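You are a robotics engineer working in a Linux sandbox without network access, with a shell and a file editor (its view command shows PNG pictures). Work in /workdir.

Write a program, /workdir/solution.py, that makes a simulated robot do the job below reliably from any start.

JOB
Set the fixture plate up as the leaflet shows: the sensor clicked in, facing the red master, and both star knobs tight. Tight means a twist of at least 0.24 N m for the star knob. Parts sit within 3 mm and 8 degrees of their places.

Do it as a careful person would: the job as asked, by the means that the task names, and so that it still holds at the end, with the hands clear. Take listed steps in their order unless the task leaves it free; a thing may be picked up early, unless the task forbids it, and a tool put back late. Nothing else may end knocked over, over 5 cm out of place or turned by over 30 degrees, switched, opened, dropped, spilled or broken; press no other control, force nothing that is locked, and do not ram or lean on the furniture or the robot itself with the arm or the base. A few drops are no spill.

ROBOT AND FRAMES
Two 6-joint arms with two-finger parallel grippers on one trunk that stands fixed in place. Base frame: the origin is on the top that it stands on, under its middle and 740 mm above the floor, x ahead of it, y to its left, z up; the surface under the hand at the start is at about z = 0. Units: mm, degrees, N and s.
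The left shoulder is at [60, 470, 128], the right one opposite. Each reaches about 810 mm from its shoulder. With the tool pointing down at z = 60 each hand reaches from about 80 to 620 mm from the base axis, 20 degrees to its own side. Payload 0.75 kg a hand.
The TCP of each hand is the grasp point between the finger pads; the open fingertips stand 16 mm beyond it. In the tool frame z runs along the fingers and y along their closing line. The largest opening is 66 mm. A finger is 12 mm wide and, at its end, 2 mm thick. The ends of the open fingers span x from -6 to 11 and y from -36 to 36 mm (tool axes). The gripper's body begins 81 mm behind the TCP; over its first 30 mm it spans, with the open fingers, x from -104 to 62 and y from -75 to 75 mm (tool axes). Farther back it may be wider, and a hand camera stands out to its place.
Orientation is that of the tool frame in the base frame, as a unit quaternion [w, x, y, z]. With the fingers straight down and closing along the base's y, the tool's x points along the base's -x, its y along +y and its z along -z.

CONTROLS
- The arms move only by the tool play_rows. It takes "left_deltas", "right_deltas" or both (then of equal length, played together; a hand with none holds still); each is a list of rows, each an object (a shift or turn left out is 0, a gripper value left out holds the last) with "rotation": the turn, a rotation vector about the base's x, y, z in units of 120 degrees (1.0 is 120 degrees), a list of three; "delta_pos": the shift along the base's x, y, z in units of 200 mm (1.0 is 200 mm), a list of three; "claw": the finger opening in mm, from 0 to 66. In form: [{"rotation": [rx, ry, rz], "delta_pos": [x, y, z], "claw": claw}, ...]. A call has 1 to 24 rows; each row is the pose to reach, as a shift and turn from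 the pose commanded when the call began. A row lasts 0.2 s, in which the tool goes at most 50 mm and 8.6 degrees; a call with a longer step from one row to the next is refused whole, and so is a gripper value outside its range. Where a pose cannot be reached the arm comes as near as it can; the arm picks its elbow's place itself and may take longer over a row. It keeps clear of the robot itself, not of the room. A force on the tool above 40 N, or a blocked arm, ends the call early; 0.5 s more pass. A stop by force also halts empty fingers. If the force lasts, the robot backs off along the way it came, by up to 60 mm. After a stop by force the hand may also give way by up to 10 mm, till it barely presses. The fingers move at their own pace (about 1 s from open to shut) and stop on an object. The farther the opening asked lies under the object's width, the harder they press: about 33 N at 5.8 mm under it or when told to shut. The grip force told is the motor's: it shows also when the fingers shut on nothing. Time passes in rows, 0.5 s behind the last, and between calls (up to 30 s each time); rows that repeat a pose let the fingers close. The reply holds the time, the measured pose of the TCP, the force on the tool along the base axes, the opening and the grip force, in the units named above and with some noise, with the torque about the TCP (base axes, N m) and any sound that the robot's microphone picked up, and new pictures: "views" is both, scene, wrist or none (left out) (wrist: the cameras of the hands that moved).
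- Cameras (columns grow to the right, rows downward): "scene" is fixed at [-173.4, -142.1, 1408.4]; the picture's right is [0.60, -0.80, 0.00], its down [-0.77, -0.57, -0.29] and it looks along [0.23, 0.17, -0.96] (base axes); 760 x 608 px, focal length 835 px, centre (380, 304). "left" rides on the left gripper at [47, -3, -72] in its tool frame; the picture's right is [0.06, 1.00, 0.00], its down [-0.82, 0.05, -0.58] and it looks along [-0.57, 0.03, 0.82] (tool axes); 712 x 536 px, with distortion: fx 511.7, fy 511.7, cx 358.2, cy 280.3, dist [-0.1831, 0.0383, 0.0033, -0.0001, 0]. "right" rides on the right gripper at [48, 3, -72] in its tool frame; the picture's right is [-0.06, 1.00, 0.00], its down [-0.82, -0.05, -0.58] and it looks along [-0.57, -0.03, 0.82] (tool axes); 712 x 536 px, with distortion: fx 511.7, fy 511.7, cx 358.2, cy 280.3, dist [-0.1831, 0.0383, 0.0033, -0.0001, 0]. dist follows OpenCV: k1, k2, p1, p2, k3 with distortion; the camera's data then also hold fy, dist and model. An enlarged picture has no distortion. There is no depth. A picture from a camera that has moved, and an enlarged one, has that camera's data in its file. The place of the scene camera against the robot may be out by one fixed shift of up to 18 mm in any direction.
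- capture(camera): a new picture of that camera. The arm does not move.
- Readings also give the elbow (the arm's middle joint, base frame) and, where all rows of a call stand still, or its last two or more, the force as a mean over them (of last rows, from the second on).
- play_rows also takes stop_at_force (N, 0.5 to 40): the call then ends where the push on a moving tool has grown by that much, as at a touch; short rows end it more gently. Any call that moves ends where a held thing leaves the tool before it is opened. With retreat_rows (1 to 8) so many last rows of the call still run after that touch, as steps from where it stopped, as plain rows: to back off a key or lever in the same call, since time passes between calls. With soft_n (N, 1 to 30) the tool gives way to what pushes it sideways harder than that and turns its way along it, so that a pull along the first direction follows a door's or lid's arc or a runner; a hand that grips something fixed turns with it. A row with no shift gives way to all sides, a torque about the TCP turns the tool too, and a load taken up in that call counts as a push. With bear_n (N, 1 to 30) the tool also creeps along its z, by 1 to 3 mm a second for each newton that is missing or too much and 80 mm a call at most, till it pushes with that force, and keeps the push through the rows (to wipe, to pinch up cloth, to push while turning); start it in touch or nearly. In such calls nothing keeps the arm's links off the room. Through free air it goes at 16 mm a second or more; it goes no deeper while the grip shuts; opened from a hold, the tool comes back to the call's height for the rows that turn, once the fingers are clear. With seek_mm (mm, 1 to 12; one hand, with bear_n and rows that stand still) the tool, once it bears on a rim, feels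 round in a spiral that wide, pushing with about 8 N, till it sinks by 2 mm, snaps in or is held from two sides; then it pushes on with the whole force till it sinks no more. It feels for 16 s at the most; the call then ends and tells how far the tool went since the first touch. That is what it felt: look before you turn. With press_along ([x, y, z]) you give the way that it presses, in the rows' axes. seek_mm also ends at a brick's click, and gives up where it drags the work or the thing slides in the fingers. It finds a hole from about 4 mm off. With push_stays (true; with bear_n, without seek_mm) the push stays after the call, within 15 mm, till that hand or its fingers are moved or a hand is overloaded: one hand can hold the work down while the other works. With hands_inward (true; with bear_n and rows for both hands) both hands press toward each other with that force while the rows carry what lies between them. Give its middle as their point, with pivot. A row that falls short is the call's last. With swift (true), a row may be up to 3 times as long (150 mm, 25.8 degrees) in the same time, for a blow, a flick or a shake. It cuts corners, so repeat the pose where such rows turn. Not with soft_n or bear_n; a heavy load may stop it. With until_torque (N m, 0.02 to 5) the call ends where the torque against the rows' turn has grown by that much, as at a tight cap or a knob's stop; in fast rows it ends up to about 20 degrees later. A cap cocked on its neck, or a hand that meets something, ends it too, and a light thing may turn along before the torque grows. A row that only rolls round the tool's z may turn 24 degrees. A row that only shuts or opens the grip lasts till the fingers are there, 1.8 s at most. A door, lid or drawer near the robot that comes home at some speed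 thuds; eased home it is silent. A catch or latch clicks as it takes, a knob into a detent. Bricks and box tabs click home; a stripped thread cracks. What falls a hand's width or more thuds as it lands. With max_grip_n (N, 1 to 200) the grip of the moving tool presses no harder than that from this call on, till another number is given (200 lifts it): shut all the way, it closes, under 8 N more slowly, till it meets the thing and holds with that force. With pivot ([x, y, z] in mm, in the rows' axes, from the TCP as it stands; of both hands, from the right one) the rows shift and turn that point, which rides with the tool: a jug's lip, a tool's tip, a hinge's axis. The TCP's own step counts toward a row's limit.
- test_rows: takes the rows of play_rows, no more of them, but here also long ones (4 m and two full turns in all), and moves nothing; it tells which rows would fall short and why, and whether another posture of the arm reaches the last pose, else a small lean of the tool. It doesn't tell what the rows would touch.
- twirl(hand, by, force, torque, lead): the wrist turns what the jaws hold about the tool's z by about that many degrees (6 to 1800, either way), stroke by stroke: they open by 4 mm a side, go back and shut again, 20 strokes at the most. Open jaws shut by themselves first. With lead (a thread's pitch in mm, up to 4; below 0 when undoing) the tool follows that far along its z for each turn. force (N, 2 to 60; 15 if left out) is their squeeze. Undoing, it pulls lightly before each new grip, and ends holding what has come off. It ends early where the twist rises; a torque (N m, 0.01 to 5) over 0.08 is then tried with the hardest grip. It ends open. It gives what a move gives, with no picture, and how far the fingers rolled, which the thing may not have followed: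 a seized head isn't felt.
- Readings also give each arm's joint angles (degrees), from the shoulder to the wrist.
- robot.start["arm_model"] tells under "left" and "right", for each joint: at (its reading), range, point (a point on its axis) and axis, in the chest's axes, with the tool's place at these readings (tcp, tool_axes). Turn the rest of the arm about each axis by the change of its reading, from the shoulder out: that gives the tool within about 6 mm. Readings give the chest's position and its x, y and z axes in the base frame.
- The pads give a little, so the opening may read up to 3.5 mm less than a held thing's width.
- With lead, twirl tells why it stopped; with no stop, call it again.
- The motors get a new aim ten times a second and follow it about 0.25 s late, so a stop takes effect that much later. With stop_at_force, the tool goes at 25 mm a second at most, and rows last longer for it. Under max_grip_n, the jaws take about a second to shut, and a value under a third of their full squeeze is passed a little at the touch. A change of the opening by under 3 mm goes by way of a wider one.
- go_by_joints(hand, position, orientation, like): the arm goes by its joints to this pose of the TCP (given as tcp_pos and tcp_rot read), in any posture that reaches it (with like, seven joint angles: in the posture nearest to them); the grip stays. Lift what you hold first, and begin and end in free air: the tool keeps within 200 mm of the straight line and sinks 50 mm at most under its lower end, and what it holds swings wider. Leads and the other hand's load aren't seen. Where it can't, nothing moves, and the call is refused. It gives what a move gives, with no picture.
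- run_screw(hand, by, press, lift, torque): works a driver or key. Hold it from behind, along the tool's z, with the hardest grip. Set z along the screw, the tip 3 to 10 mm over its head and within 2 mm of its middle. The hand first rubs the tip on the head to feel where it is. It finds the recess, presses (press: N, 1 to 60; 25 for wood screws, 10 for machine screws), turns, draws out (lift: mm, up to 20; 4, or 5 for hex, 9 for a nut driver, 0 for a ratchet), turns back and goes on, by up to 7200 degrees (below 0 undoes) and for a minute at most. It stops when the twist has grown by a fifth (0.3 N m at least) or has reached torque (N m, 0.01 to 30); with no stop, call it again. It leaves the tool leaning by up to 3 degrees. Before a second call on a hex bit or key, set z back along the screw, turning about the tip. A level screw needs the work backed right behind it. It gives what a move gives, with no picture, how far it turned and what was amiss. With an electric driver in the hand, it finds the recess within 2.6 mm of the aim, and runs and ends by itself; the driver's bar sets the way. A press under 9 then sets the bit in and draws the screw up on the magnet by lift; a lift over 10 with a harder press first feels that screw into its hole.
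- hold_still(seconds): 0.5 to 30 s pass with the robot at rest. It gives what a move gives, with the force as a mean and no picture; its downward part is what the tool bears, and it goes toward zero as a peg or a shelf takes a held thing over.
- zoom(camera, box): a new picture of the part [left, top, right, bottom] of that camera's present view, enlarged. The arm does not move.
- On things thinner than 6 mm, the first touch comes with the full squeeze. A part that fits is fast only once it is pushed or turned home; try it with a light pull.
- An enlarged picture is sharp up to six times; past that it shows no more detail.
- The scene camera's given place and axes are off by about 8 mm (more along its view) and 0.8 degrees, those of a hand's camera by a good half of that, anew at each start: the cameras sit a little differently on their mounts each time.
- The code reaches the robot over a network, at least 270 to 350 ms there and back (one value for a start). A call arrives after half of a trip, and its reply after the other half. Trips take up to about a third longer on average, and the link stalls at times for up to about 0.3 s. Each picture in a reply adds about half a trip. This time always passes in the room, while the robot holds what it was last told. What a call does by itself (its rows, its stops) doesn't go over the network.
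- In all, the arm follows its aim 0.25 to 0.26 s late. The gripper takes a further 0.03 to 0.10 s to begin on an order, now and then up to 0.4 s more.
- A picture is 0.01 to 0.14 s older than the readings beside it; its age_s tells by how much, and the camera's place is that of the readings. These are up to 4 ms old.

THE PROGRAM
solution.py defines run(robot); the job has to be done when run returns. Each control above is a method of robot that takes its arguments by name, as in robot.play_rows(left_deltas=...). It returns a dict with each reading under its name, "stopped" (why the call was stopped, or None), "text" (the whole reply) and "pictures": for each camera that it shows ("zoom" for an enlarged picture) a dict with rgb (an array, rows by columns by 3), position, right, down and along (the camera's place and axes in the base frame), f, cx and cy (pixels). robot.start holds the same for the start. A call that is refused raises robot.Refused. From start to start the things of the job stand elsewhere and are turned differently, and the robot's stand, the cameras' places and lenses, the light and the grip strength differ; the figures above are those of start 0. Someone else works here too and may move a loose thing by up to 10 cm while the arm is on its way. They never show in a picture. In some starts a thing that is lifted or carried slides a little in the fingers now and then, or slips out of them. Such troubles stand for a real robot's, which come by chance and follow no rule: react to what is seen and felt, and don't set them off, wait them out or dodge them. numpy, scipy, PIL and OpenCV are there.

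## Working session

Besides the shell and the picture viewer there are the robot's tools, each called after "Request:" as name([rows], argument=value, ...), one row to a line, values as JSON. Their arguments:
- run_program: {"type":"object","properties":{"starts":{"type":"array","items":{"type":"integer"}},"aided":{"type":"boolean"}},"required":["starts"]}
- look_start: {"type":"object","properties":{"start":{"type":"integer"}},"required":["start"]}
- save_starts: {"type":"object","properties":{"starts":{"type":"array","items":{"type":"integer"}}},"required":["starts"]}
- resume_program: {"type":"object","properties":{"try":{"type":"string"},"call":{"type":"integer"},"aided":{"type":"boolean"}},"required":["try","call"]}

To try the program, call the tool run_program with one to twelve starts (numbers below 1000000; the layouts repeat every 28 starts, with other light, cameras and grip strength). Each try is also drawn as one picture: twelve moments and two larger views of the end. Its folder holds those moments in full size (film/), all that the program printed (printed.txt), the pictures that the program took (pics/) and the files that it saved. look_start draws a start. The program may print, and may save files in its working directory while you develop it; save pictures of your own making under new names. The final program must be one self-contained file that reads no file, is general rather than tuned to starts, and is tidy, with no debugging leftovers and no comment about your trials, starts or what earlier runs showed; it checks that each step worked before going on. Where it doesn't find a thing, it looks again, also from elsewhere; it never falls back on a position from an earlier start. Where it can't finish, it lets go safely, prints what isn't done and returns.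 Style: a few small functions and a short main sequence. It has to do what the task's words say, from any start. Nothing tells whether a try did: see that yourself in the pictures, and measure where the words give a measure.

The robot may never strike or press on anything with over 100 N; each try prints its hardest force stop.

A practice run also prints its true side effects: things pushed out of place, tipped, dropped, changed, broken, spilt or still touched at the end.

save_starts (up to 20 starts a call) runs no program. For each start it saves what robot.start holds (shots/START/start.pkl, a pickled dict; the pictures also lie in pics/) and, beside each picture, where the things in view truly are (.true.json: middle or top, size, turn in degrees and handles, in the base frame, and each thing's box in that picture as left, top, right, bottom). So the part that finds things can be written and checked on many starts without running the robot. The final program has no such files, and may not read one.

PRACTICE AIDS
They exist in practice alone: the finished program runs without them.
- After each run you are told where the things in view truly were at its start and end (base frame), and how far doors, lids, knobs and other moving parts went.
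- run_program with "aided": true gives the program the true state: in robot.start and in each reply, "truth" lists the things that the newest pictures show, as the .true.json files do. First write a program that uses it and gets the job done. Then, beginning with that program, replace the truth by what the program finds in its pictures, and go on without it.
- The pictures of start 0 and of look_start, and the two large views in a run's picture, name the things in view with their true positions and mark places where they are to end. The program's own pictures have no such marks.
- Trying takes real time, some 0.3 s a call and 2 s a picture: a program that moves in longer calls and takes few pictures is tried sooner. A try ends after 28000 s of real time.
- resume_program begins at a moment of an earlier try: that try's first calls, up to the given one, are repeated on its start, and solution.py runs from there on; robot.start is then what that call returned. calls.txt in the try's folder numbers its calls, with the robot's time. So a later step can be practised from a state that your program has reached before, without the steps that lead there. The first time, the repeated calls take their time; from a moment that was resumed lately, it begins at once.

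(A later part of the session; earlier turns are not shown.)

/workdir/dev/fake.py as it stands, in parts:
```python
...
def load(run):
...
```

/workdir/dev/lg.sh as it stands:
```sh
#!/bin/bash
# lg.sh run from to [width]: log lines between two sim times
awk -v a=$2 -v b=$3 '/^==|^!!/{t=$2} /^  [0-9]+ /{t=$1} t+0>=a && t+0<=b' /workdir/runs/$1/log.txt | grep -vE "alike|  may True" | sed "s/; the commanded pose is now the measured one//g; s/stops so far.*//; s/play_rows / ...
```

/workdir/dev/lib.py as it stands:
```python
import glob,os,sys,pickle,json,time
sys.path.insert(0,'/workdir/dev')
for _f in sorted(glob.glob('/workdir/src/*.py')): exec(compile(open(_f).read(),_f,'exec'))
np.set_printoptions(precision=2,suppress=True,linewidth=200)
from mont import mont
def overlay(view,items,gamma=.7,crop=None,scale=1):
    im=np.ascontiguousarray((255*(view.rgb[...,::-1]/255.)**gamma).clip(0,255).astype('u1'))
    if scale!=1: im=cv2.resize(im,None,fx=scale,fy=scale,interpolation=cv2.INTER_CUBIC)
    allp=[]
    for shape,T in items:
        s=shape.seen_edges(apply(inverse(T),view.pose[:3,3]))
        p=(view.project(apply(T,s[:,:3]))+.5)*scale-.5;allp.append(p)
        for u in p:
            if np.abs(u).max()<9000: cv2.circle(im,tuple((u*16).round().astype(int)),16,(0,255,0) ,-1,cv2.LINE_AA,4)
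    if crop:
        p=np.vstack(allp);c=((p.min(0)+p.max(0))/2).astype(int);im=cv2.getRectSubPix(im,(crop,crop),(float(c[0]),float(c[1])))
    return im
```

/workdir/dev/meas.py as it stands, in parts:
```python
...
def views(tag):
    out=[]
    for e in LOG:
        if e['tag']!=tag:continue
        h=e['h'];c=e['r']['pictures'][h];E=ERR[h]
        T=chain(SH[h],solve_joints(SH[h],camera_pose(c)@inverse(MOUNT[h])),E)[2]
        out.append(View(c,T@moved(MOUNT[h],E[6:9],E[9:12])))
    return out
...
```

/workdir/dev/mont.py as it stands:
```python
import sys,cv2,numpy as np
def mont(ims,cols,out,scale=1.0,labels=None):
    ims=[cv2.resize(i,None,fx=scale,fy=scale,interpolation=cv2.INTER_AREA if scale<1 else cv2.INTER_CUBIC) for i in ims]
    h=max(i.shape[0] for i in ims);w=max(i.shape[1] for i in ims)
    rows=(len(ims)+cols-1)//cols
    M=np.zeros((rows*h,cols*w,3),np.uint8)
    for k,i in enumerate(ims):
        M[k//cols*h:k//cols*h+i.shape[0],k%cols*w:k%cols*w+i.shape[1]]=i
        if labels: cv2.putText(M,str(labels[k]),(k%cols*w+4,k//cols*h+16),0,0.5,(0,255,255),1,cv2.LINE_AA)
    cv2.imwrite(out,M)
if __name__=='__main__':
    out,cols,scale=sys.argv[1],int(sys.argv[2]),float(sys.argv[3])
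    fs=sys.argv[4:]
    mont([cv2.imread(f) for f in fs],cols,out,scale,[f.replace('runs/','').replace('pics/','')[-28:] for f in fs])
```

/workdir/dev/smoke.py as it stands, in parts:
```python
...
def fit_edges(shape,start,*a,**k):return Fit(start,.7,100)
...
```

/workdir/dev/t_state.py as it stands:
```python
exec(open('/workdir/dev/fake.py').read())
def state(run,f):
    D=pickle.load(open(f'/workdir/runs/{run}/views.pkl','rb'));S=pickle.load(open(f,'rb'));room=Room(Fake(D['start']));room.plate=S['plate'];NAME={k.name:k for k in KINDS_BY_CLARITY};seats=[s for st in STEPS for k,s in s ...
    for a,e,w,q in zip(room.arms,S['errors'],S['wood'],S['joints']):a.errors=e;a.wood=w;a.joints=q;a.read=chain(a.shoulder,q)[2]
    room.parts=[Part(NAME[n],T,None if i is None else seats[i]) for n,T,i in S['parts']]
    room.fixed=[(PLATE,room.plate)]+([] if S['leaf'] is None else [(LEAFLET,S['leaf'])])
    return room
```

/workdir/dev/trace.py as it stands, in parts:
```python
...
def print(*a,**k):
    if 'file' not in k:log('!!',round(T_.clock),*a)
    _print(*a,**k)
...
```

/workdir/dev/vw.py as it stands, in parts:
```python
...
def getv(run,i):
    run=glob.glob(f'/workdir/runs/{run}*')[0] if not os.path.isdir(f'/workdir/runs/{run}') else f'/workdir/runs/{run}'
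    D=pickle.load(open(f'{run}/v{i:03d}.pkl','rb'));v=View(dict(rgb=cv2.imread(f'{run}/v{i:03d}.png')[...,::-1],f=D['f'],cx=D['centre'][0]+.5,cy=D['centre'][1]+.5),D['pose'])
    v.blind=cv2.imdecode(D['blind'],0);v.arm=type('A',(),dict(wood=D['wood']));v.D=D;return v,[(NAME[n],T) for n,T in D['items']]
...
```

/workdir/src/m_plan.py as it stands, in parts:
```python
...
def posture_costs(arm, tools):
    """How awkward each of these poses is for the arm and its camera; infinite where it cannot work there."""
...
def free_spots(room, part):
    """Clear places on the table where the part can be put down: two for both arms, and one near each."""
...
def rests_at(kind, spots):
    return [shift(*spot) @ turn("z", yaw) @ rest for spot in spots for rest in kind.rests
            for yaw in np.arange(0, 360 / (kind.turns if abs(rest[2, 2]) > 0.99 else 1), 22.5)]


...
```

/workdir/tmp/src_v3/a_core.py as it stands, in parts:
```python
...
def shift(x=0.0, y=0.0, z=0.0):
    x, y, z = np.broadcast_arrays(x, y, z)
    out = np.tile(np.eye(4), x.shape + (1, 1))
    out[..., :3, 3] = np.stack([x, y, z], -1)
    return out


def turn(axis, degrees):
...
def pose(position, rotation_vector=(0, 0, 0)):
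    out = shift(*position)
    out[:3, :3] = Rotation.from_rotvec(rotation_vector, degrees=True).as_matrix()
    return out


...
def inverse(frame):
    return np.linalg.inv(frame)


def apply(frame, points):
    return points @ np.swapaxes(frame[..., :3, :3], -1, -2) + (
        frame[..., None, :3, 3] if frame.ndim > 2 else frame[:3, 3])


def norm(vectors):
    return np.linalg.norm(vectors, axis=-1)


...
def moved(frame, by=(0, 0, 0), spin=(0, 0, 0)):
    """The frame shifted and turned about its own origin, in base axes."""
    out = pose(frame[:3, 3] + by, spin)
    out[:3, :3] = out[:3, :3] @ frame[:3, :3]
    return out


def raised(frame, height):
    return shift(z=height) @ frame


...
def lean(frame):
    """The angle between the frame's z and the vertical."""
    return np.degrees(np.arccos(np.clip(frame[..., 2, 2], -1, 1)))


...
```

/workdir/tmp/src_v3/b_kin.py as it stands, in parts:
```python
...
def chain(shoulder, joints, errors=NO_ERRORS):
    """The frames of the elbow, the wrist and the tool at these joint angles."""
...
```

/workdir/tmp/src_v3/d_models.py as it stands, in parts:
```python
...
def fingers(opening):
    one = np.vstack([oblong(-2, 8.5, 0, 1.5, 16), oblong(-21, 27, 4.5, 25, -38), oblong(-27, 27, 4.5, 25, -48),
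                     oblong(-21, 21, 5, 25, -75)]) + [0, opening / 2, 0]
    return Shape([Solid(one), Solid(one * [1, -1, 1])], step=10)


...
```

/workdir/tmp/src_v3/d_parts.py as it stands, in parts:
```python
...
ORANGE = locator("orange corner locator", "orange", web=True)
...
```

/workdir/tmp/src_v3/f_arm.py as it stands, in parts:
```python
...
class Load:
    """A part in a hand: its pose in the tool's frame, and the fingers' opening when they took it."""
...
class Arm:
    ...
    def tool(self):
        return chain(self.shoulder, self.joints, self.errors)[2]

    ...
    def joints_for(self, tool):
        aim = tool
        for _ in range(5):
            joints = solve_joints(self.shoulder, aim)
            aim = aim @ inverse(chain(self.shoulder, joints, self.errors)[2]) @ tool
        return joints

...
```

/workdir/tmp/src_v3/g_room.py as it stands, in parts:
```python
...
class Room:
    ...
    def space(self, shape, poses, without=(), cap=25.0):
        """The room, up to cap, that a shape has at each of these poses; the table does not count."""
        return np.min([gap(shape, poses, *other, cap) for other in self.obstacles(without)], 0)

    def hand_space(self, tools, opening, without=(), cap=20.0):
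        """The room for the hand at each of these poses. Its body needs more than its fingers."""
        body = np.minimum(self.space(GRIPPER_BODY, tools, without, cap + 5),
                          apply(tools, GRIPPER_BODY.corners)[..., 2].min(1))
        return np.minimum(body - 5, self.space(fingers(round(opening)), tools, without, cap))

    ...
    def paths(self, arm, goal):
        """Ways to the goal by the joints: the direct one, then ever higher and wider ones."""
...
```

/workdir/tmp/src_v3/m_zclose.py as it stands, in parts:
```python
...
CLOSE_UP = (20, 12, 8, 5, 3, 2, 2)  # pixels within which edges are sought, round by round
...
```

```bash
cd /workdir && sed -n 300,380p runs/023_start84/log.txt | cut -c1-110 | awk '/may/{n++; if(n%6)next}1'; ls runs/023_start84 | head -30 | tr '\n' ' '; ls runs/023_start84/s*.pkl | tr '\n' ' '
```

```text
  1417 play_rows {'max_grip_n': 12} [0.6 -0.1 10.4] [1.0 1.2 -0.2] F [-0.9 -2.2 4.5] w 27.40 q6 -149.13 None 
  1421 play_rows {'until_torque': 0.2} [-0.5 0.8 9.8] [0.9 3.3 59.0] F [1.0 -0.3 3.0] w 27.30 q6 152.25 None 
  1423 play_rows {'max_grip_n': 200} [0.4 1.8 9.6] [1.2 2.8 58.8] F [1.6 2.5 0.5] w 44.30 q6 152.38 None 
  1429 play_rows {'max_grip_n': 12} [0.8 0.0 7.7] [1.1 1.4 -1.4] F [0.9 -0.2 -0.7] w 27.40 q6 -148.00 None 
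  1433 play_rows {'until_torque': 0.2} [-0.6 0.6 7.2] [0.8 3.2 59.2] F [0.1 -0.9 -0.3] w 27.60 q6 152.15 None 
  1434 play_rows {'max_grip_n': 200} [-0.4 1.0 7.2] [1.0 3.1 58.5] F [1.1 1.1 -0.5] w 44.70 q6 152.74 None 
  1441 play_rows {'max_grip_n': 12} [-0.2 -0.8 8.2] [0.9 1.2 -1.4] F [-0.7 -2.9 0.5] w 27.30 q6 -147.79 None 
  1444 play_rows {'until_torque': 0.2} [-0.6 -0.0 7.5] [0.7 3.3 59.5] F [-0.6 -1.5 -0.3] w 27.20 q6 151.84 Non
  1446 play_rows {'max_grip_n': 200} [-0.7 0.2 7.6] [0.7 3.3 58.9] F [-0.7 0.6 -0.8] w 44.80 q6 152.42 None 
  creep [-0.4 -0.3 -2.2] [-0.3 0.4 0.4]
  1510 twirl {'by': 540, 'lead': 1.25, 'torque': 0.35} [1.0 -2.6 -2.9] [1.9 0.0 113.9] F [3.6 3.4 -0.8] w 65.9
  1512 play_rows {'max_grip_n': 200} [0.0 -3.7 -2.4] [1.9 0.6 113.9] F [-0.2 -1.9 -1.1] w 44.20 q6 97.54 None 
  creep [0.1 -0.5 0.0] [-0.9 -0.0 0.6]
  1557 twirl {'by': 540, 'lead': 1.25, 'torque': 0.35} [-1.6 3.0 0.5] [1.9 -0.4 61.5] F [-0.1 -0.3 -0.9] w 45.
  1558 play_rows {'max_grip_n': 200} [-1.4 3.0 0.5] [1.8 -0.5 61.5] F [1.0 1.8 0.0] w 43.80 q6 150.59 None 
  plate_in 0.58 429 [-0.1 -1.1 -0.1] [0.1 0.1 0.0] #96
  check_seated 0.63 119 [0.0 1.0 0.6] [-0.1 0.5 16.8] #97
== 1562 star knob right STOP 6.10 [484.8 -262.6 0.0] 0 > [110.0 0.0 0.0] 0 tilt 0 0 w 28
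  sight 0.65 106 [-0.5 -0.8 1.3] [-0.2 0.2 0.1] #98
  sight 0.65 119 [0.2 -0.6 0.0] [-0.0 -0.0 -0.1] #99
  creep [-0.2 0.4 -2.3] [-0.1 0.6 -0.1]
  took 26.80 26.80
  measure_load 0.50 64 [1.1 -0.2 -0.4] [0.0 0.1 0.0] #100
  creep [0.2 0.2 1.0] [0.3 -0.1 -0.1]
  may False 0 180 [110.3 0.3 30.0] 37
  may False 0 -120 [110.3 0.3 25.0] 37
  may False 0 -60 [110.3 0.3 22.0] 37
  may False 0 -60 [110.3 0.3 28.0] 37
  may False 0 180 [110.3 0.3 28.0] 37
  may False 0 60 [110.3 0.3 19.0] 37
  may False 0 120 [110.3 0.3 28.0] 37
  may False 0 120 [110.3 0.3 19.0] 37
== 1606 star knob right STOP 6.10 [110.3 0.3 0.0] 0 > [110.0 0.0 0.0] 0 tilt 0 0 w 28
  sight 0.67 122 [0.6 -0.2 1.1] [-0.2 0.1 0.2] #101
  sight 0.66 120 [-0.3 0.0 0.2] [-0.1 0.1 0.1] #102
  creep [-0.8 -0.5 -2.1] [-0.3 -0.2 -0.4]
  took 26.90 26.90
  measure_load 0.52 65 [0.0 -0.4 -0.5] [0.2 0.0 -0.0] #103
  creep [-0.3 -2.4 0.5] [0.3 0.2 -0.1]
calls.txt film film.png log.txt pics printed.txt s01.pkl s02.pkl s03.pkl s04.pkl s05.pkl s06.pkl s07.pkl s08.pkl s09.pkl s10.pkl s11.pkl s12.pkl s13.pkl s14.pkl s15.pkl s16.pkl s17.pkl s18.pkl s19.pkl s20.pkl s21.pkl s22.pkl s23.pkl s24.pkl runs/023_start84/s01.pkl runs/023_start84/s02.pkl runs/023_start84/s03.pkl runs/023_start84/s04.pkl runs/023_start84/s05.pkl runs/023_start84/s06.pkl runs/023_start84/s07.pkl runs/023_start84/s08.pkl runs/023_start84/s09.pkl runs/023_start84/s10.pkl runs/023_start84/s11.pkl runs/023_start84/s12.pkl runs/023_start84/s13.pkl runs/023_start84/s14.pkl runs/023_start84/s15.pkl runs/023_start84/s16.pkl runs/023_start84/s17.pkl runs/023_start84/s18.pkl runs/023_start84/s19.pkl runs/023_start84/s20.pkl runs/023_start84/s21.pkl runs/023_start84/s22.pkl runs/023_start84/s23.pkl runs/023_start84/s24.pkl runs/023_start84/s25.pkl runs/023_start84/s26.pkl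 runs/023_start84/s27.pkl runs/023_start84/s28.pkl runs/023_start84/s29.pkl runs/023_start84/s30.pkl runs/023_start84/s31.pkl runs/023_start84/s32.pkl runs/023_start84/s33.pkl runs/023_start84/s34.pkl runs/023_start84/s35.pkl runs/023_start84/s36.pkl 
```

```bash
cd /workdir && dev/lg.sh 023_start85 732 826 420; head -c 600 runs/023_start85/calls.txt; grep -n go_by runs/023_start85/calls.txt | cut -c1-600; grep -l "bent" runs/02*/log.txt; grep -c "at its end" runs/02*/log.txt | tr '\n' ' '
```

```text
== 732 blue corner locator left final 3.40 [431.8 168.1 0.0] 0 > [338.7 -41.0 32.0] 0 tilt 15 15 w 34
  sight 0.73 173 [0.1 -0.1 -0.2] [-0.0 -0.2 0.1] #35
  sight 0.75 183 [0.1 0.1 -0.2] [0.6 0.4 -0.0] #36
  creep [0.1 -0.1 1.0] [-0.0 -0.1 0.2]
  took 33.10 33.10
  measure_load 0.71 150 [0.1 -0.2 -2.4] [-0.1 -5.1 -0.1] #37
  plate_in 0.58 457 [0.3 -0.3 -0.0] [0.0 0.1 0.0] #38
  creep [-0.3 0.1 4.8] [-0.2 -0.3 0.0]
  791 {bear_n: 4} [0.5 -0.1 8.9] [-0.8 -0.5 -0.2] F [-2.6 3.0 2.5] w 33.10 q6 117.27
  810 {bear_n: 12, seek_mm: 3} [1.0 -0.5 -0.6] [0.4 0.4 -0.1] F [-4.1 -4.0 11.0] w 33.10 q6 117.60 None 
  plate_in 0.48 601 [1.4 -0.5 1.8] [0.0 -0.2 -0.1] #39
  check_seated 0.76 174 [-1.0 -0.1 -1.8] [-0.1 1.0 -0.4] #40
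== 815 blue corner locator left final 7.80 [175.6 298.6 0.0] 0 > [255.9 -154.2 32.0] 0 tilt 22 22 w 13
  824 go_by_joints {position: [323.75724295104703, 26.122926458597405, 117.97422417335116], orientation: [-0.08605528091615924, 0.9951071151574447, -0.010037351823362859, 0.04749283691087482], like: [-62.91700249646314, 39.493826538315375, 0.0, 52.0, 9.42696732887552, 94.71603419218656, 118.5048417207376]} F [-3.0 6.6 -1.7] w 51.30 q6 118.71
bent [-63.1 40.1 52.4 9.5 94.8 118.7]
  sight 0.68 183 [0.5 1.5 0.0] [0.1 -0.1 0.0] #41
  sight 0.78 174 [-0.0 -0.2 -0.2] [-0.0 -0.0 0.1] #42
  creep [0.3 2.0 -2.4] [0.1 -0.1 0.6]
  took 11.80 11.80
1 2.2 s play_rows
2 5.4 s play_rows
3 8.9 s play_rows
4 10.0 s play_rows
5 12.8 s play_rows
6 13.9 s play_rows
7 18.7 s play_rows
8 19.8 s play_rows
9 22.6 s play_rows
10 23.7 s play_rows
11 26.6 s play_rows
12 27.7 s play_rows
13 30.3 s play_rows
14 31.4 s play_rows
15 33.9 s play_rows
16 35.0 s play_rows
17 41.3 s play_rows
18 43.4 s play_rows
19 44.4 s play_rows
20 48.5 s play_rows
21 49.6 s play_rows
22 53.9 s play_rows
23 54.9 s play_rows
24 56.9 s play_rows
25 58.0 s play_rows
26 60.2 s play_rows
27 61.3 s play_rows
28 67.6 s play_rows
29 73.4 s play_rows
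30 74.4 s play_rows
31 77.2 s pl338:338 823.5 s go_by_joints
runs/020_start30/log.txt
runs/020_start37/log.txt
runs/020_start9/log.txt
runs/021_start30/log.txt
runs/021_start7/log.txt
runs/022_start63/log.txt
runs/022_start70/log.txt
runs/023_start102/log.txt
runs/023_start85/log.txt
runs/023_start86/log.txt
runs/023_start91/log.txt
runs/023_start97/log.txt
runs/023_start98/log.txt
runs/020_start30/log.txt:0 runs/020_start37/log.txt:0 runs/020_start9/log.txt:0 runs/021_start0/log.txt:0 runs/021_start13/log.txt:0 runs/021_start3/log.txt:0 runs/021_start30/log.txt:0 runs/021_start7/log.txt:0 runs/021_start9/log.txt:0 runs/022_start56/log.txt:0 runs/022_start57/log.txt:0 runs/022_start58/log.txt:0 runs/022_start59/log.txt:0 runs/022_start60/log.txt:0 runs/022_start61/log.txt:0 runs/022_start62/log.txt:0 runs/022_start63/log.txt:0 runs/022_start64/log.txt:0 runs/022_start69/log.txt:0 runs/022_start70/log.txt:0 runs/022_start74/log.txt:0 runs/023_start102/log.txt:0 runs/023_start84/log.txt:0 runs/023_start85/log.txt:63 runs/023_start86/log.txt:0 runs/023_start87/log.txt:0 runs/023_start88/log.txt:0 runs/023_start89/log.txt:0 runs/023_start90/log.txt:0 runs/023_start91/log.txt:0 runs/023_start92/log.txt:0 runs/023_start97/log.txt:0 runs/023_start98/log.txt:0 
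```

```bash
cd /workdir && python3 - <<'E'
import pickle
D=pickle.load(open('runs/023_start85/views.pkl','rb'))
s=D['start']
print([k for k in s])
print(s['left_joint angles'])
for j in s['arm_model']['left'] : print(j, s['arm_model']['left'][j])
print(s['text'][:1500])
E
grep -h "go_by_joints" runs/0*/log.txt | cut -c1-700 | head
```

```text
['stopped', 'text', 'clock', 'left_tcp_pos', 'left_tcp_rot', 'left_contact_force', 'left_ft_torque', 'left_width', 'left_grasp_force', 'left_joint angles', 'left_elbow', 'right_tcp_pos', 'right_tcp_rot', 'right_contact_force', 'right_ft_torque', 'right_width', 'right_grasp_force', 'right_joint angles', 'right_elbow', 'chest position', 'chest axes', 'pictures', 'arm_model']
[39.7, 3.7, 0.0, 82.1, 0.0, 95.2, 39.5]
at [39.7, 3.68, 0.0, 82.09, -0.05, 95.15, 39.54]
range [[-175.0, 175.0], [-104.0, 70.0], [0.0, 0.0], [2.0, 178.0], [-175.0, 175.0], [-105.0, 126.0], [-175.0, 175.0]]
point [[60.0, 470.0, -48.0], [60.0, 470.0, 0.0], [60.0, 470.0, 0.0], [120.5, 419.8, 295.6], [274.0, 292.4, 310.4], [350.7, 228.7, 317.7], [349.5, 229.8, 213.0]]
axis [[0.0, 0.0, -1.0], [0.6387, 0.7694, 0.0], [0.0, 0.0, 0.0], [0.6387, 0.7694, 0.0], [-0.7673, 0.637, -0.0738], [0.6387, 0.7695, 0.0008], [0.0118, -0.0109, 0.9999]]
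slides [False, False, False, False, False, False, False]
tcp [348.4, 230.8, 118.0]
tool_axes [[-0.9999, 0.0019, 0.0111], [0.002, 0.9999, 0.0108], [-0.011, 0.0109, -0.9999]]
clock: 0.0
left_tcp_pos: [348.5, 231.0, 246.1]
left_tcp_rot: [-0.005, 0.001, 1.0, 0.005]
left_contact_force: [0.7, -0.3, 1.0]
left_ft_torque: [0.0, 0.02, -0.05]
left_width: 66.0
left_grasp_force: 0.1
left_joint angles: [39.7, 3.7, 0.0, 82.1, 0.0, 95.2, 39.5]
left_elbow: [119.4, 420.4, 423.7]
right_tcp_pos: [339.8, -96.8, 245.2]
right_tcp_rot: [-0.005, -0.002, 1.0, -0.007]
right_contact_force: [0.2, 0.1, -0.4]
right_ft_torque: [-0.01, -0.01, 0.02]
right_width: 66.1
right_grasp_force: 0.0
right_joint angles: [53.1, 24.2, 0.0, 52.8, 0.0, 104.0, 52.9]
right_elbow: [163.7, -326.2, 378.6]
chest position: [0.2, -0.1, 128.1]
chest axes: [[1.0, 0.0004, 0.0], [-0.0004, 1.0, 0.0], [0.0, 0.0, 1.0]]
  4 go_by_joints {'position': [258.3860508359761, -71.1708619164671, 256.05595294195734], 'orientation': [-0.02081312600950023, -0.003094608989276364, 0.9988675503293155, -0.04267146681365311], 'like': [63.58976039723525, 23.442185328427836, 0.0, 52.0, -0.05922813470357828, 110.0, 63.21713142446005]} F [4.6 8.7 4.1] w 65.70 q6 63.30 None 
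  644 go_by_joints {'position': [286.68956479636887, -94.95650670460385, 282.58368806309954], 'orientation': [-0.08414201373351479, 0.3547336501128008, 0.931172081597106, -0.0016472573054866573], 'like': [54.63736786517224, 20.346658697435732, 0.0, 52.0, 9.897335579054063, 110.0, 99.54817413340233]} [-9.8 -160.8 169.5] [-10.1 7.3 -134.5] F [5.8 7.4 4.3] w 44.50 q6 99.61 None 
  693 go_by_joints {'position': [280.56507066006986, -88.5826966344466, 272.9973677468773], 'orientation': [-0.058493907928120994, 0.37248094983845653, 0.9259836964365205, -0.01976356942699353], 'like': [57.15292067863217, 21.389969403552314, 0.0, 52.0, 6.548183183439591, 110.0, 103.0378073359846]} [-16.3 -167.9 167.1] [-13.9 5.3 -127.1] F [4.6 8.8 4.6] w 48.90 q6 103.10 None 
  878 go_by_joints {'position': [280.71628413588155, -89.49849002318587, 275.8961883300635], 'orientation': [-0.05691241607691285, 0.3753382133353392, 0.9249818661991843, -0.01705138437775549], 'like': [57.16440584325945, 21.032987275056232, 0.0, 52.0, 6.432770096609712, 110.0, 103.37900348682186]} [-16.1 -171.3 165.7] [-13.5 5.1 -127.3] F [5.7 9.1 4.1] w 48.80 q6 103.46 None stops so far: 1, the hardest at 41 N
  10 go_by_joints {'position': [300.00000000000006, 9.99999999999997, 170.0000000000001], 'orientation': [1.2501000276693922e-16, 0.2588190451025207, 0.9659258262890682, -6.332257596168431e-17], 'like': [-62.447188423282206, 34.856996429645925, 0.0, 49.449841438237, 3.783280225921748e-15, 95.69316213211705, -32.44718842328221]} F [-4.0 7.1 -2.2] w 65.80 q6 -32.73 None 
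  66 go_by_joints {'position': [250.00000000000006, 290.0, 170.00000000000006], 'orientation': [8.731246428737816e-17, 0.25881904510252074, 0.9659258262890682, -1.1216048581698345e-17], 'like': [-43.45184230102204, -17.182810807370366, 0.0, 119.16893846452398, 1.6686633584438947e-15, 78.01387234284638, -13.451842301022042]} F [1.5 -2.3 1.6] w 65.80 q6 -13.58 None 
  127 go_by_joints {'position': [300.00000000000006, -9.99999999999997, 170.0000000000001], 'orientation': [1.2501000276693922e-16, -0.2588190451025207, 0.9659258262890682, 6.332257596168431e-17], 'like': [62.447188423282206, 34.856996429645925, 0.0, 49.449841438237, -3.783280225921748e-15, 95.69316213211705, 32.44718842328221]} F [0.6 0.3 2.1] w 66.00 q6 32.46 None 
  184 go_by_joints {'position': [250.00000000000006, -290.0, 170.00000000000006], 'orientation': [8.731246428737816e-17, -0.25881904510252074, 0.9659258262890682, 1.1216048581698345e-17], 'like': [43.45184230102204, -17.182810807370366, 0.0, 119.16893846452398, -1.6686633584438947e-15, 78.01387234284638, 13.451842301022042]} F [-0.2 0.4 2.1] w 66.00 q6 13.49 None 
  11 go_by_joints {'position': [299.99999999999994, 10.000000000000028, 170.0], 'orientation': [7.00749908999272e-17, 0.2588190451025208, 0.9659258262890682, -4.0983238861227186e-17], 'like': [-62.43739878405259, 34.86793436993995, 0.0, 49.4500231015497, 3.782190327258964e-15, 95.68204252851035, -32.43739878405259]} F [-5.1 7.8 -2.4] w 66.00 q6 -32.49 None 
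  68 go_by_joints {'position': [249.99999999999997, 289.99999999999994, 170.00000000000009], 'orientation': [9.391573988056249e-17, 0.2588190451025207, 0.9659258262890682, -4.748297314338372e-17], 'like': [-43.43679065100509, -17.16473376681661, 0.0, 119.17233841420155, 1.6669633937244235e-15, 77.99239535261506, -13.436790651005095]} F [2.8 -1.7 1.8] w 66.00 q6 -13.36 None 
```

```bash
cd /workdir && dev/lg.sh 023_start86 459 501 230 | head -14;  dev/lg.sh 023_start86 400 459 230 | grep may | head -30; cat dev/vw.py; ls runs/023_start86/*.pkl | tr '\n' ' '
```

```text
== 459 orange corner locator left STOP 15.37 [108.7 365.4 0.0] 0 > [166.5 -52.7 0.0] 0 tilt 15 15 w 13
  sight 0.62 185 [-0.4 1.1 -0.2] [0.2 0.3 0.0] #19
  sight 0.69 184 [-0.2 0.1 0.2] [0.1 0.0 0.0] #20
  creep [-0.5 0.0 -0.1] [0.2 0.1 0.1]
  took 12.20 12.30
  measure_load 0.19 192 [2.0 0.3 -8.4] [-6.8 16.9 -0.2] #21
!! 501 Step 2: the orange corner locator does not sit in the fingers as it was taken.
put_aside
!! 501 Step 2: the left arm finds no way to [ 53. 113.  48.].
put_aside
!! 501 Step 2: the left arm finds no way to [ 53. 113.  48.].
put_aside
!! 501 Step 2: the left arm finds no way to [ 53. 113.  48.].
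put_aside
  may False 15 91 [103.7 366.1 19.0] 43
  may False 15 91 [103.7 365.6 21.0] 43
  may False 8 91 [103.7 366.9 21.6] 43
  may False 22 91 [103.8 364.3 20.2] 43
  may False 22 91 [103.7 365.1 18.4] 43
  may False 15 91 [103.7 366.1 19.0] 43
  may False 15 91 [103.7 365.6 21.0] 43
  may False 8 91 [103.7 366.9 21.6] 43
  may False 22 91 [103.8 364.3 20.2] 43
  may False 22 91 [103.7 365.1 18.4] 43
  may False 22 -179 [120.8 360.5 20.2] 43
  may False 30 91 [103.8 363.2 19.3] 43
  may False 30 -179 [122.0 360.5 19.3] 43
  may False 15 -179 [119.5 360.5 21.0] 43
exec(open('/workdir/dev/lib.py').read())
NAME={k.name:k.shape for k in KINDS_BY_CLARITY};NAME['plate']=PLATE
def getv(run,i):
    run=glob.glob(f'/workdir/runs/{run}*')[0] if not os.path.isdir(f'/workdir/runs/{run}') else f'/workdir/runs/{run}'
    D=pickle.load(open(f'{run}/v{i:03d}.pkl','rb'));v=View(dict(rgb=cv2.imread(f'{run}/v{i:03d}.png')[...,::-1],f=D['f'],cx=D['centre'][0]+.5,cy=D['centre'][1]+.5),D['pose'])
    v.blind=cv2.imdecode(D['blind'],0);v.arm=type('A',(),dict(wood=D['wood']));v.D=D;return v,[(NAME[n],T) for n,T in D['items']]
if __name__=='__main__':
    run,crop,cols,scale=sys.argv[1],int(sys.argv[2]),int(sys.argv[3]),float(sys.argv[4]);ims=[]
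    for i in sys.argv[5:]:
        v,it=getv(run,int(i));ims.append(overlay(v,it,.8,crop if it and crop else None))
    mont(ims,cols,'/workdir/tmp/m.png',scale,sys.argv[5:])
runs/023_start86/s01.pkl runs/023_start86/s02.pkl runs/023_start86/s03.pkl runs/023_start86/s04.pkl runs/023_start86/v001.pkl runs/023_start86/v002.pkl runs/023_start86/v003.pkl runs/023_start86/v004.pkl runs/023_start86/v005.pkl runs/023_start86/v006.pkl runs/023_start86/v007.pkl runs/023_start86/v008.pkl runs/023_start86/v009.pkl runs/023_start86/v010.pkl runs/023_start86/v011.pkl runs/023_start86/v012.pkl runs/023_start86/v013.pkl runs/023_start86/v014.pkl runs/023_start86/v015.pkl runs/023_start86/v016.pkl runs/023_start86/v017.pkl runs/023_start86/v018.pkl runs/023_start86/v019.pkl runs/023_start86/v020.pkl runs/023_start86/v021.pkl runs/023_start86/views.pkl 
```

```bash
cd /workdir && export OMP_NUM_THREADS=1 OPENBLAS_NUM_THREADS=1 && python3 dev/vw.py 023_start86 0 2 0.8 20 21
```

```text
(no output)
```

View /workdir/tmp/m.png

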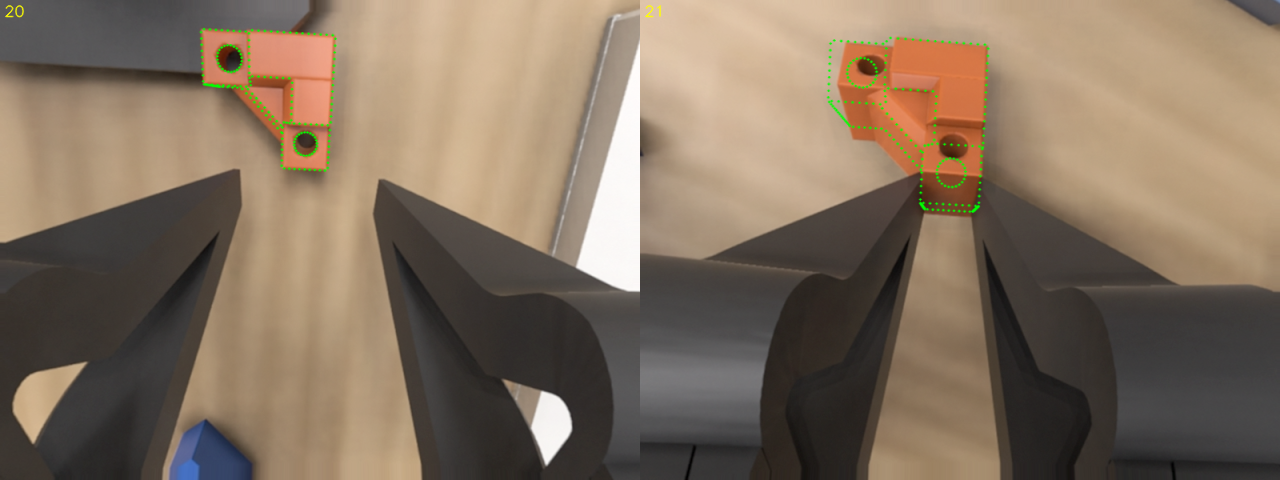

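```bash
cd /workdir && export OMP_NUM_THREADS=1 OPENBLAS_NUM_THREADS=1 && cat dev/lib.py | head -30; cat dev/fake.py; cat > tmp/t1.py <<'E'
__name__='x'
exec(open('/workdir/dev/vw.py').read())
import time
v,it=getv('023_start86',21);tool=v.D['tool'];T=it[0][1]
# undo the logged correction
at=T@shift(*ORANGE.shape.middle)
at0=moved(at,-np.array([2.0,.3,-8.4]));at0[:3,:3]=pose((0,0,0),-np.array([-6.8,16.9,-.2]))[:3,:3]@at[:3,:3]
T0=at0@shift(*-ORANGE.shape.middle);inh=inverse(tool)@T0
for sw in (-60,-45,-30,-15,15,30,45,60):
  for pz in (0,8):
    t=time.time();s=tool@shift(z=pz)@turn('y',sw)@shift(z=-pz)@inh
    f=fit_edges(ORANGE.shape,s,[v],[2,.4,1.5,.7,3,.7],CLOSE_UP,axes=tool[:3,:3])
    d=inverse(tool)@f.pose@inverse(inh)
    print(sw,pz,round(f.score,2),d[:3,3].round(1),Rotation.from_matrix(d[:3,:3]).as_rotvec(degrees=True).round(1),round(time.time()-t,2))
E
python3 tmp/t1.py
```

```text
import glob,os,sys,pickle,json,time
sys.path.insert(0,'/workdir/dev')
for _f in sorted(glob.glob('/workdir/src/*.py')): exec(compile(open(_f).read(),_f,'exec'))
np.set_printoptions(precision=2,suppress=True,linewidth=200)
from mont import mont
def overlay(view,items,gamma=.7,crop=None,scale=1):
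    im=np.ascontiguousarray((255*(view.rgb[...,::-1]/255.)**gamma).clip(0,255).astype('u1'))
    if scale!=1: im=cv2.resize(im,None,fx=scale,fy=scale,interpolation=cv2.INTER_CUBIC)
    allp=[]
    for shape,T in items:
        s=shape.seen_edges(apply(inverse(T),view.pose[:3,3]))
        p=(view.project(apply(T,s[:,:3]))+.5)*scale-.5;allp.append(p)
        for u in p:
            if np.abs(u).max()<9000: cv2.circle(im,tuple((u*16).round().astype(int)),16,(0,255,0) ,-1,cv2.LINE_AA,4)
    if crop:
        p=np.vstack(allp);c=((p.min(0)+p.max(0))/2).astype(int);im=cv2.getRectSubPix(im,(crop,crop),(float(c[0]),float(c[1])))
    return im
exec(open('/workdir/dev/lib.py').read())
class Fake:
    def __init__(s,start): s.start=start
    def test_rows(s,**k): return dict(text='')
def load(run):
    D=pickle.load(open(f'/workdir/runs/{run}/views.pkl','rb'));room=Room(Fake(D['start']));room.plate=D['plate']
    for a,e in zip(room.arms,D['errors']):a.errors=e
    V=[]
    for d in D['views']:
        v=View(dict(rgb=cv2.imdecode(d['jpg'],1),f=d['f'],cx=d['centre'][0]+.5,cy=d['centre'][1]+.5),None);v.border=cv2.imdecode(d['border'],0)
        v.arm=room.arms[HANDS.index(d['hand'])];v.joints=d['joints'];v.opening=d['opening'];V.append(place_view(v))
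    return room,V
-60 0 0.1 [ 1.1 -0.   0.3] [  0.  -63.2   0.1] 0.04
-60 8 0.09 [7.5 0.1 3.9] [  0.1 -59.2  -0.1] 0.04
-45 0 0.1 [-0.8 -0.2 -0.8] [ -0.1 -39.1   0.3] 0.04
-45 8 0.13 [7.6 0.4 2.7] [  0.1 -47.   -0. ] 0.04
-30 0 0.14 [-1.2  0.4 -0.3] [  0.1 -29.5   0.5] 0.04
-30 8 0.19 [5.9 0.5 0.9] [  0.1 -33.    0.6] 0.04
-15 0 0.18 [-0.6  0.1  0.1] [  0.1 -12.3   0.1] 0.04
-15 8 0.18 [ 3.8  0.1 -0.5] [ -0.  -14.7  -0.2] 0.04
15 0 0.09 [ 0.6 -0.1  1.7] [-0.1 16.6  0.2] 0.04
15 8 0.07 [-2.7 -0.5  0.8] [-0.3 15.7 -0.1] 0.04
30 0 0.11 [-1.1 -0.5  0.6] [-0.2 32.2 -0.2] 0.04
30 8 0.11 [-2.9 -0.2  4.3] [ 0.1 33.5 -0. ] 0.03
45 0 0.05 [-0.3 -0.1 -0.2] [-0.2 44.1  0.3] 0.03
45 8 0.12 [-6.3 -0.4  2.7] [ 0.1 44.7 -0.4] 0.03
60 0 0.07 [0.1 0.  0.1] [ 0.  58.2 -0. ] 0.03
60 8 0.08 [-8.3  0.   3.9] [ 0.  60.6 -0. ] 0.03
```

```bash
cd /workdir && export OMP_NUM_THREADS=1 OPENBLAS_NUM_THREADS=1 && cat src/e_view.py | sed -n 60,133p; cat >> tmp/t1.py <<'E'
R=[]
for sw,x,z in itertools.product(range(-75,0,10),range(-4,16,4),range(-4,16,4)):
    s=tool@shift(x,0,z)@turn('y',sw)@inh
    f=fit_edges(ORANGE.shape,s,[v],[2,.4,1.5,.7,3,.7],CLOSE_UP,axes=tool[:3,:3]);R.append((f.score,sw,x,z,f.pose))
R.sort(key=lambda r:-r[0])
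for r in R[:8]:
    d=inverse(tool)@r[4]@inverse(inh);print(r[:4],d[:3,3].round(1),Rotation.from_matrix(d[:3,:3]).as_rotvec(degrees=True).round(1))
print(inh)
mont([overlay(v,[(ORANGE.shape,R[0][4])],.8,400)],1,'/workdir/tmp/m.png',1)
E
python3 tmp/t1.py | tail -12
```

```text
            points = points[(points - self.pose[:3, 3]) @ self.pose[:3, 2] > 10]
            if len(points) > 2:
                pixels = self.project(points).clip(-20000, 20000).round().astype(np.int32)
                cv2.fillConvexPoly(mask, cv2.convexHull(pixels), 1)
        return mask

    def nearest_edges(self, pixels, normals, reach):
        """How far along its normal each pixel has a clear edge, and whether it has one."""
        steps = np.arange(-np.ceil(reach) - 2, np.ceil(reach) + 3)
        along = normals[:, None, ::-1] * [1, -1]
        lines = pixels[:, None] + normals[:, None] * steps[:, None]
        profile = np.mean([cv2.remap(self.rgb, (lines + side * along).astype(np.float32), None, cv2.INTER_LINEAR,
                                     borderMode=cv2.BORDER_REPLICATE) for side in (-1.2, 0, 1.2)], 0)
        slope = norm(profile[:, 2:] - profile[:, :-2])
        before, here, after = slope[:, :-2], slope[:, 1:-1], slope[:, 2:]
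        strength = here / (norm(profile[:, 2:-2]) * 0.03 + 5)
        offsets = steps[2:-2] + 0.5 * (after - before) / np.maximum(2 * here - before - after, 1e-6)
        peak = (here >= before) & (here > after) & (strength > 1) & (np.abs(offsets) < reach)
        merit = np.where(peak, np.sqrt(strength) * np.exp(-1.5 * np.minimum(np.abs(offsets / reach), 2) ** 2), 0)
        best = np.arange(len(pixels)), merit.argmax(1)
        return np.where(peak[best], offsets[best], 0), peak[best]


def match_edges(shape, where, view, reach, blockers, slip):
    """For the shape's edge samples in view: the way to the picture's edge in pixels, whether there is one, and
    how that way shrinks with a shift (mm) and a turn (degrees) of the shape and with a slip of the picture."""
    eye = view.pose[:3, 3]
    samples = shape.seen_edges(apply(inverse(where), eye))
    points, directions = apply(where, samples[:, :3]), samples[:, 3:6] @ where[:3, :3].T
    pixels = view.project(points)
    along = view.project(points + 0.1 * directions) - pixels
    depth = (points - eye) @ view.pose[:3, 2]
    keep = view.shows(pixels) & (norm(along) * depth > 0.03 * view.f)
    for other, at in blockers:
        keep &= ~other.hides(apply(inverse(at), points), apply(inverse(at), eye))
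    if not keep.any():
        return np.zeros(0), np.zeros(0, bool), np.zeros((0, 6)), np.zeros((0, 2))
    points, pixels, normals = points[keep], pixels[keep], unit(along[keep, ::-1] * [1, -1])
    offsets, found = view.nearest_edges(pixels + slip, normals, reach)
    rate = np.c_[view.f * normals, -(normals * (pixels - view.centre)).sum(1)] @ view.pose[:3, :3].T
    rate /= depth[keep, None]
    return offsets, found, np.c_[rate, np.radians(np.cross(points - apply(where, shape.middle), rate))], normals


@dataclass
class Fit:
    pose: np.ndarray
    score: float
    samples: int


def fit_edges(shape, start, views, spread, reaches=(8, 5, 3, 2, 1.5, 1.5), axes=np.eye(3), blockers=(), slack=0.0):
    """The pose at which the shape's edges lie best on those of the pictures.

    spread tells how far it may lie from start: three shifts and three turns along the given axes.
    slack tells by how many pixels each picture may be out.
    The score is the share of the shape's edges that the pictures bear out."""
    both = np.kron(np.eye(2), axes)
    slack = np.repeat(np.broadcast_to(slack, len(views)), 2) + 1e-3
    prior = block_diag(both @ np.diag(1 / np.square(spread, dtype=float)) @ both.T, np.diag(slack ** -2))
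    centred, change = start @ shift(*shape.middle), np.zeros(len(prior))
    for reach in reaches:
        where = moved(centred, change[:3], change[3:6]) @ shift(*-shape.middle)
        offsets, found, rates, normals = zip(*(match_edges(shape, where, view, reach, blockers, slip)
                                               for view, slip in zip(views, change[6:].reshape(-1, 2))))
        offsets, found = np.concatenate(offsets), np.concatenate(found)
        rates, step = np.c_[np.vstack(rates), block_diag(*normals)], np.zeros(len(prior))
        for _ in range(4):
            weights = found / (1 + ((offsets - rates @ step) / (0.25 * reach)) ** 2) / (0.7 * reach) ** 2
            step = np.linalg.solve(rates.T @ (rates * weights[:, None]) + prior,
                                   rates.T @ (weights * offsets) - prior @ change)
        change = change + step
    score = (found * np.exp(-0.5 * (offsets - rates @ step) ** 2 / 0.7 ** 2)).sum() / (len(found) + 10)
    return Fit(moved(centred, change[:3], change[3:6]) @ shift(*-shape.middle), score, len(found))
(np.float64(0.6808075283231536), -45, 12, 4) [10.6  0.5  3.9] [  0.4 -40.6   1.3]
(np.float64(0.6807380344986766), -45, 12, 8) [10.5  0.5  4.2] [  0.6 -40.6   1.4]
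(np.float64(0.6779451974460952), -45, 12, 0) [10.7  0.5  3.7] [  0.2 -40.7   1.3]
(np.float64(0.6777140087379309), -35, 8, 4) [10.6  0.5  3.9] [  0.4 -40.5   1.3]
(np.float64(0.6771169127014895), -35, 8, 8) [10.5  0.5  4.1] [  0.5 -40.5   1.3]
(np.float64(0.6759994906556569), -35, 12, 4) [10.6  0.5  3.9] [  0.3 -40.5   1.2]
(np.float64(0.6690747726204372), -35, 12, 0) [10.7  0.5  3.6] [  0.1 -40.5   1.1]
(np.float64(0.3929066000945278), -45, 12, -4) [12.4  0.4 -0.4] [  0.6 -43.9   1.4]
[[ 0.   -0.97  0.26 18.31]
 [-1.   -0.    0.   -5.5 ]
 [ 0.   -0.26 -0.97 23.96]
 [ 0.    0.    0.    1.  ]]
```

```bash
cd /workdir && export OMP_NUM_THREADS=1 OPENBLAS_NUM_THREADS=1 && cat > tmp/t2.py <<'E'
exec(open('/workdir/dev/t_state.py').read())
room=state('023_start86','runs/023_start86/s04.pkl')
D=pickle.load(open('runs/023_start86/v021.pkl','rb'));arm=room.arms[0]
arm.joints=arm.joints_for(D['tool']);arm.read=chain(arm.shoulder,arm.joints)[2]
part=next(p for p in room.parts if p.kind is ORANGE);part.pose=None
inh=np.array([[0,-.966,.259,18.31],[-1,0,0,-5.5],[0,-.259,-.966,23.96],[0,0,0,1]]);arm.load=Load(part,inh,12.3);hold=inverse(inh)
print(free_spots(room,part),arm.tool[:3,3],arm.joints)
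ends = (np.array(rests_at(part.kind, free_spots(room, part)))[:, None] @ part.kind.symmetries).reshape(-1, 4, 4)
costs = posture_costs(arm, ends @ hold) + np.where(apply(ends @ hold, fingers(0).corners)[..., 2].min(1) > -1, 0, 99)
for i in costs.argsort()[:6]:
    e=ends[i];g=raised(e,30)@hold;print(costs[i],g[:3,3],180-lean(g),room.hand_space((e@hold)[None],21),room.hand_space(g[None],21),arm.joints_for(g))
g=raised(ends[costs.argmin()],30)@hold
for path in itertools.islice(room.paths(arm,g),0,12):
    r0=room.hand_space(path,12);shape,poses=ORANGE.shape,path@inh
    gone=np.cumsum(np.r_[0,norm(np.diff(path[:,:3,3],axis=0))])
    r=np.min([r0,path[:,2,3]-20,room.space(shape,poses),apply(poses,shape.corners)[...,2].min(1)],0)
    need=np.minimum(np.minimum(r[0]+.15*gone,r[-1]+.15*(gone[-1]-gone))-3,16);k=(r-need).argmin()
    print(len(path),k,r[k].round(1),r0[k].round(1),need[k].round(1),path[k,:3,3],r[0].round(1),r[-1].round(1))
E
python3 tmp/t2.py
```

```text
[array([160., -50.,   0.]), array([ 90., -70.,   0.]), array([ 70., 100.,   0.]), array([ 340., -330.,    0.])] [146.32 -68.82  38.66] [-86.08  48.48  51.19  12.66  82.97  72.73]
0.36164402627250597 [ 53.07 113.43  48.4 ] 15.0342115330441 [20.] [20.] [-94.92   2.54 125.05   9.12  37.47 147.71]
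0.36164402627250597 [ 49.22 105.93  48.4 ] 15.0342115330441 [6.49] [6.49] [-98.19   5.95 120.53  15.05  43.65 118.63]
0.36164402627250597 [ 95.93 -49.22  48.4 ] 15.0342115330441 [-2.13] [-2.13] [ -81.36   31.94   79.31  -15.75   58.22 -117.43]
0.36164402627250597 [ 87.53 -48.53  48.4 ] 15.0342115330441 [-12.31] [-12.31] [ -84.17   29.2    84.09  -10.58   51.56 -144.42]
0.36164402627250597 [103.43 -53.07  48.4 ] 15.0342115330441 [20.] [20.] [-79.62  36.55  71.14 -17.6   67.55 -94.  ]
0.36164402627250597 [108.89 -59.5   48.4 ] 15.0342115330441 [20.] [20.] [-79.13  42.68  59.99 -16.94  78.31 -73.18]
18 13 -20.7 -20.7 5.8 [141.9  -53.35  46.09] 18.7 7.3
23 16 -21.4 -21.4 9.5 [141.8  -53.05  71.5 ] 18.7 7.3
26 18 -21.3 -21.3 13.3 [141.88 -53.32  96.84] 18.7 7.3
30 20 -21.2 -21.2 16.0 [141.91 -53.34 137.75] 18.7 7.3
39 24 -24.1 -24.1 16.0 [141.93 -35.85 183.47] 18.7 7.3
23 16 -23.2 -23.2 9.7 [139.08 -50.11  48.28] 18.7 7.3
27 18 -21.3 -21.3 15.2 [140.3  -57.77 113.07] 18.7 7.3
29 19 -18.8 -18.8 16.0 [145.63 -44.74 132.02] 18.7 7.3
38 23 -24.5 -24.5 16.0 [141.02 -30.8  163.49] 18.7 7.3
25 18 -21.6 -21.6 11.8 [138.13 -62.52  87.14] 18.7 7.3
27 18 -10.0 -10.0 16.0 [154.43 -49.42  80.88] 18.7 7.3
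34 23 -16.1 -16.1 16.0 [145.18 -67.15 119.65] 18.7 7.3
```

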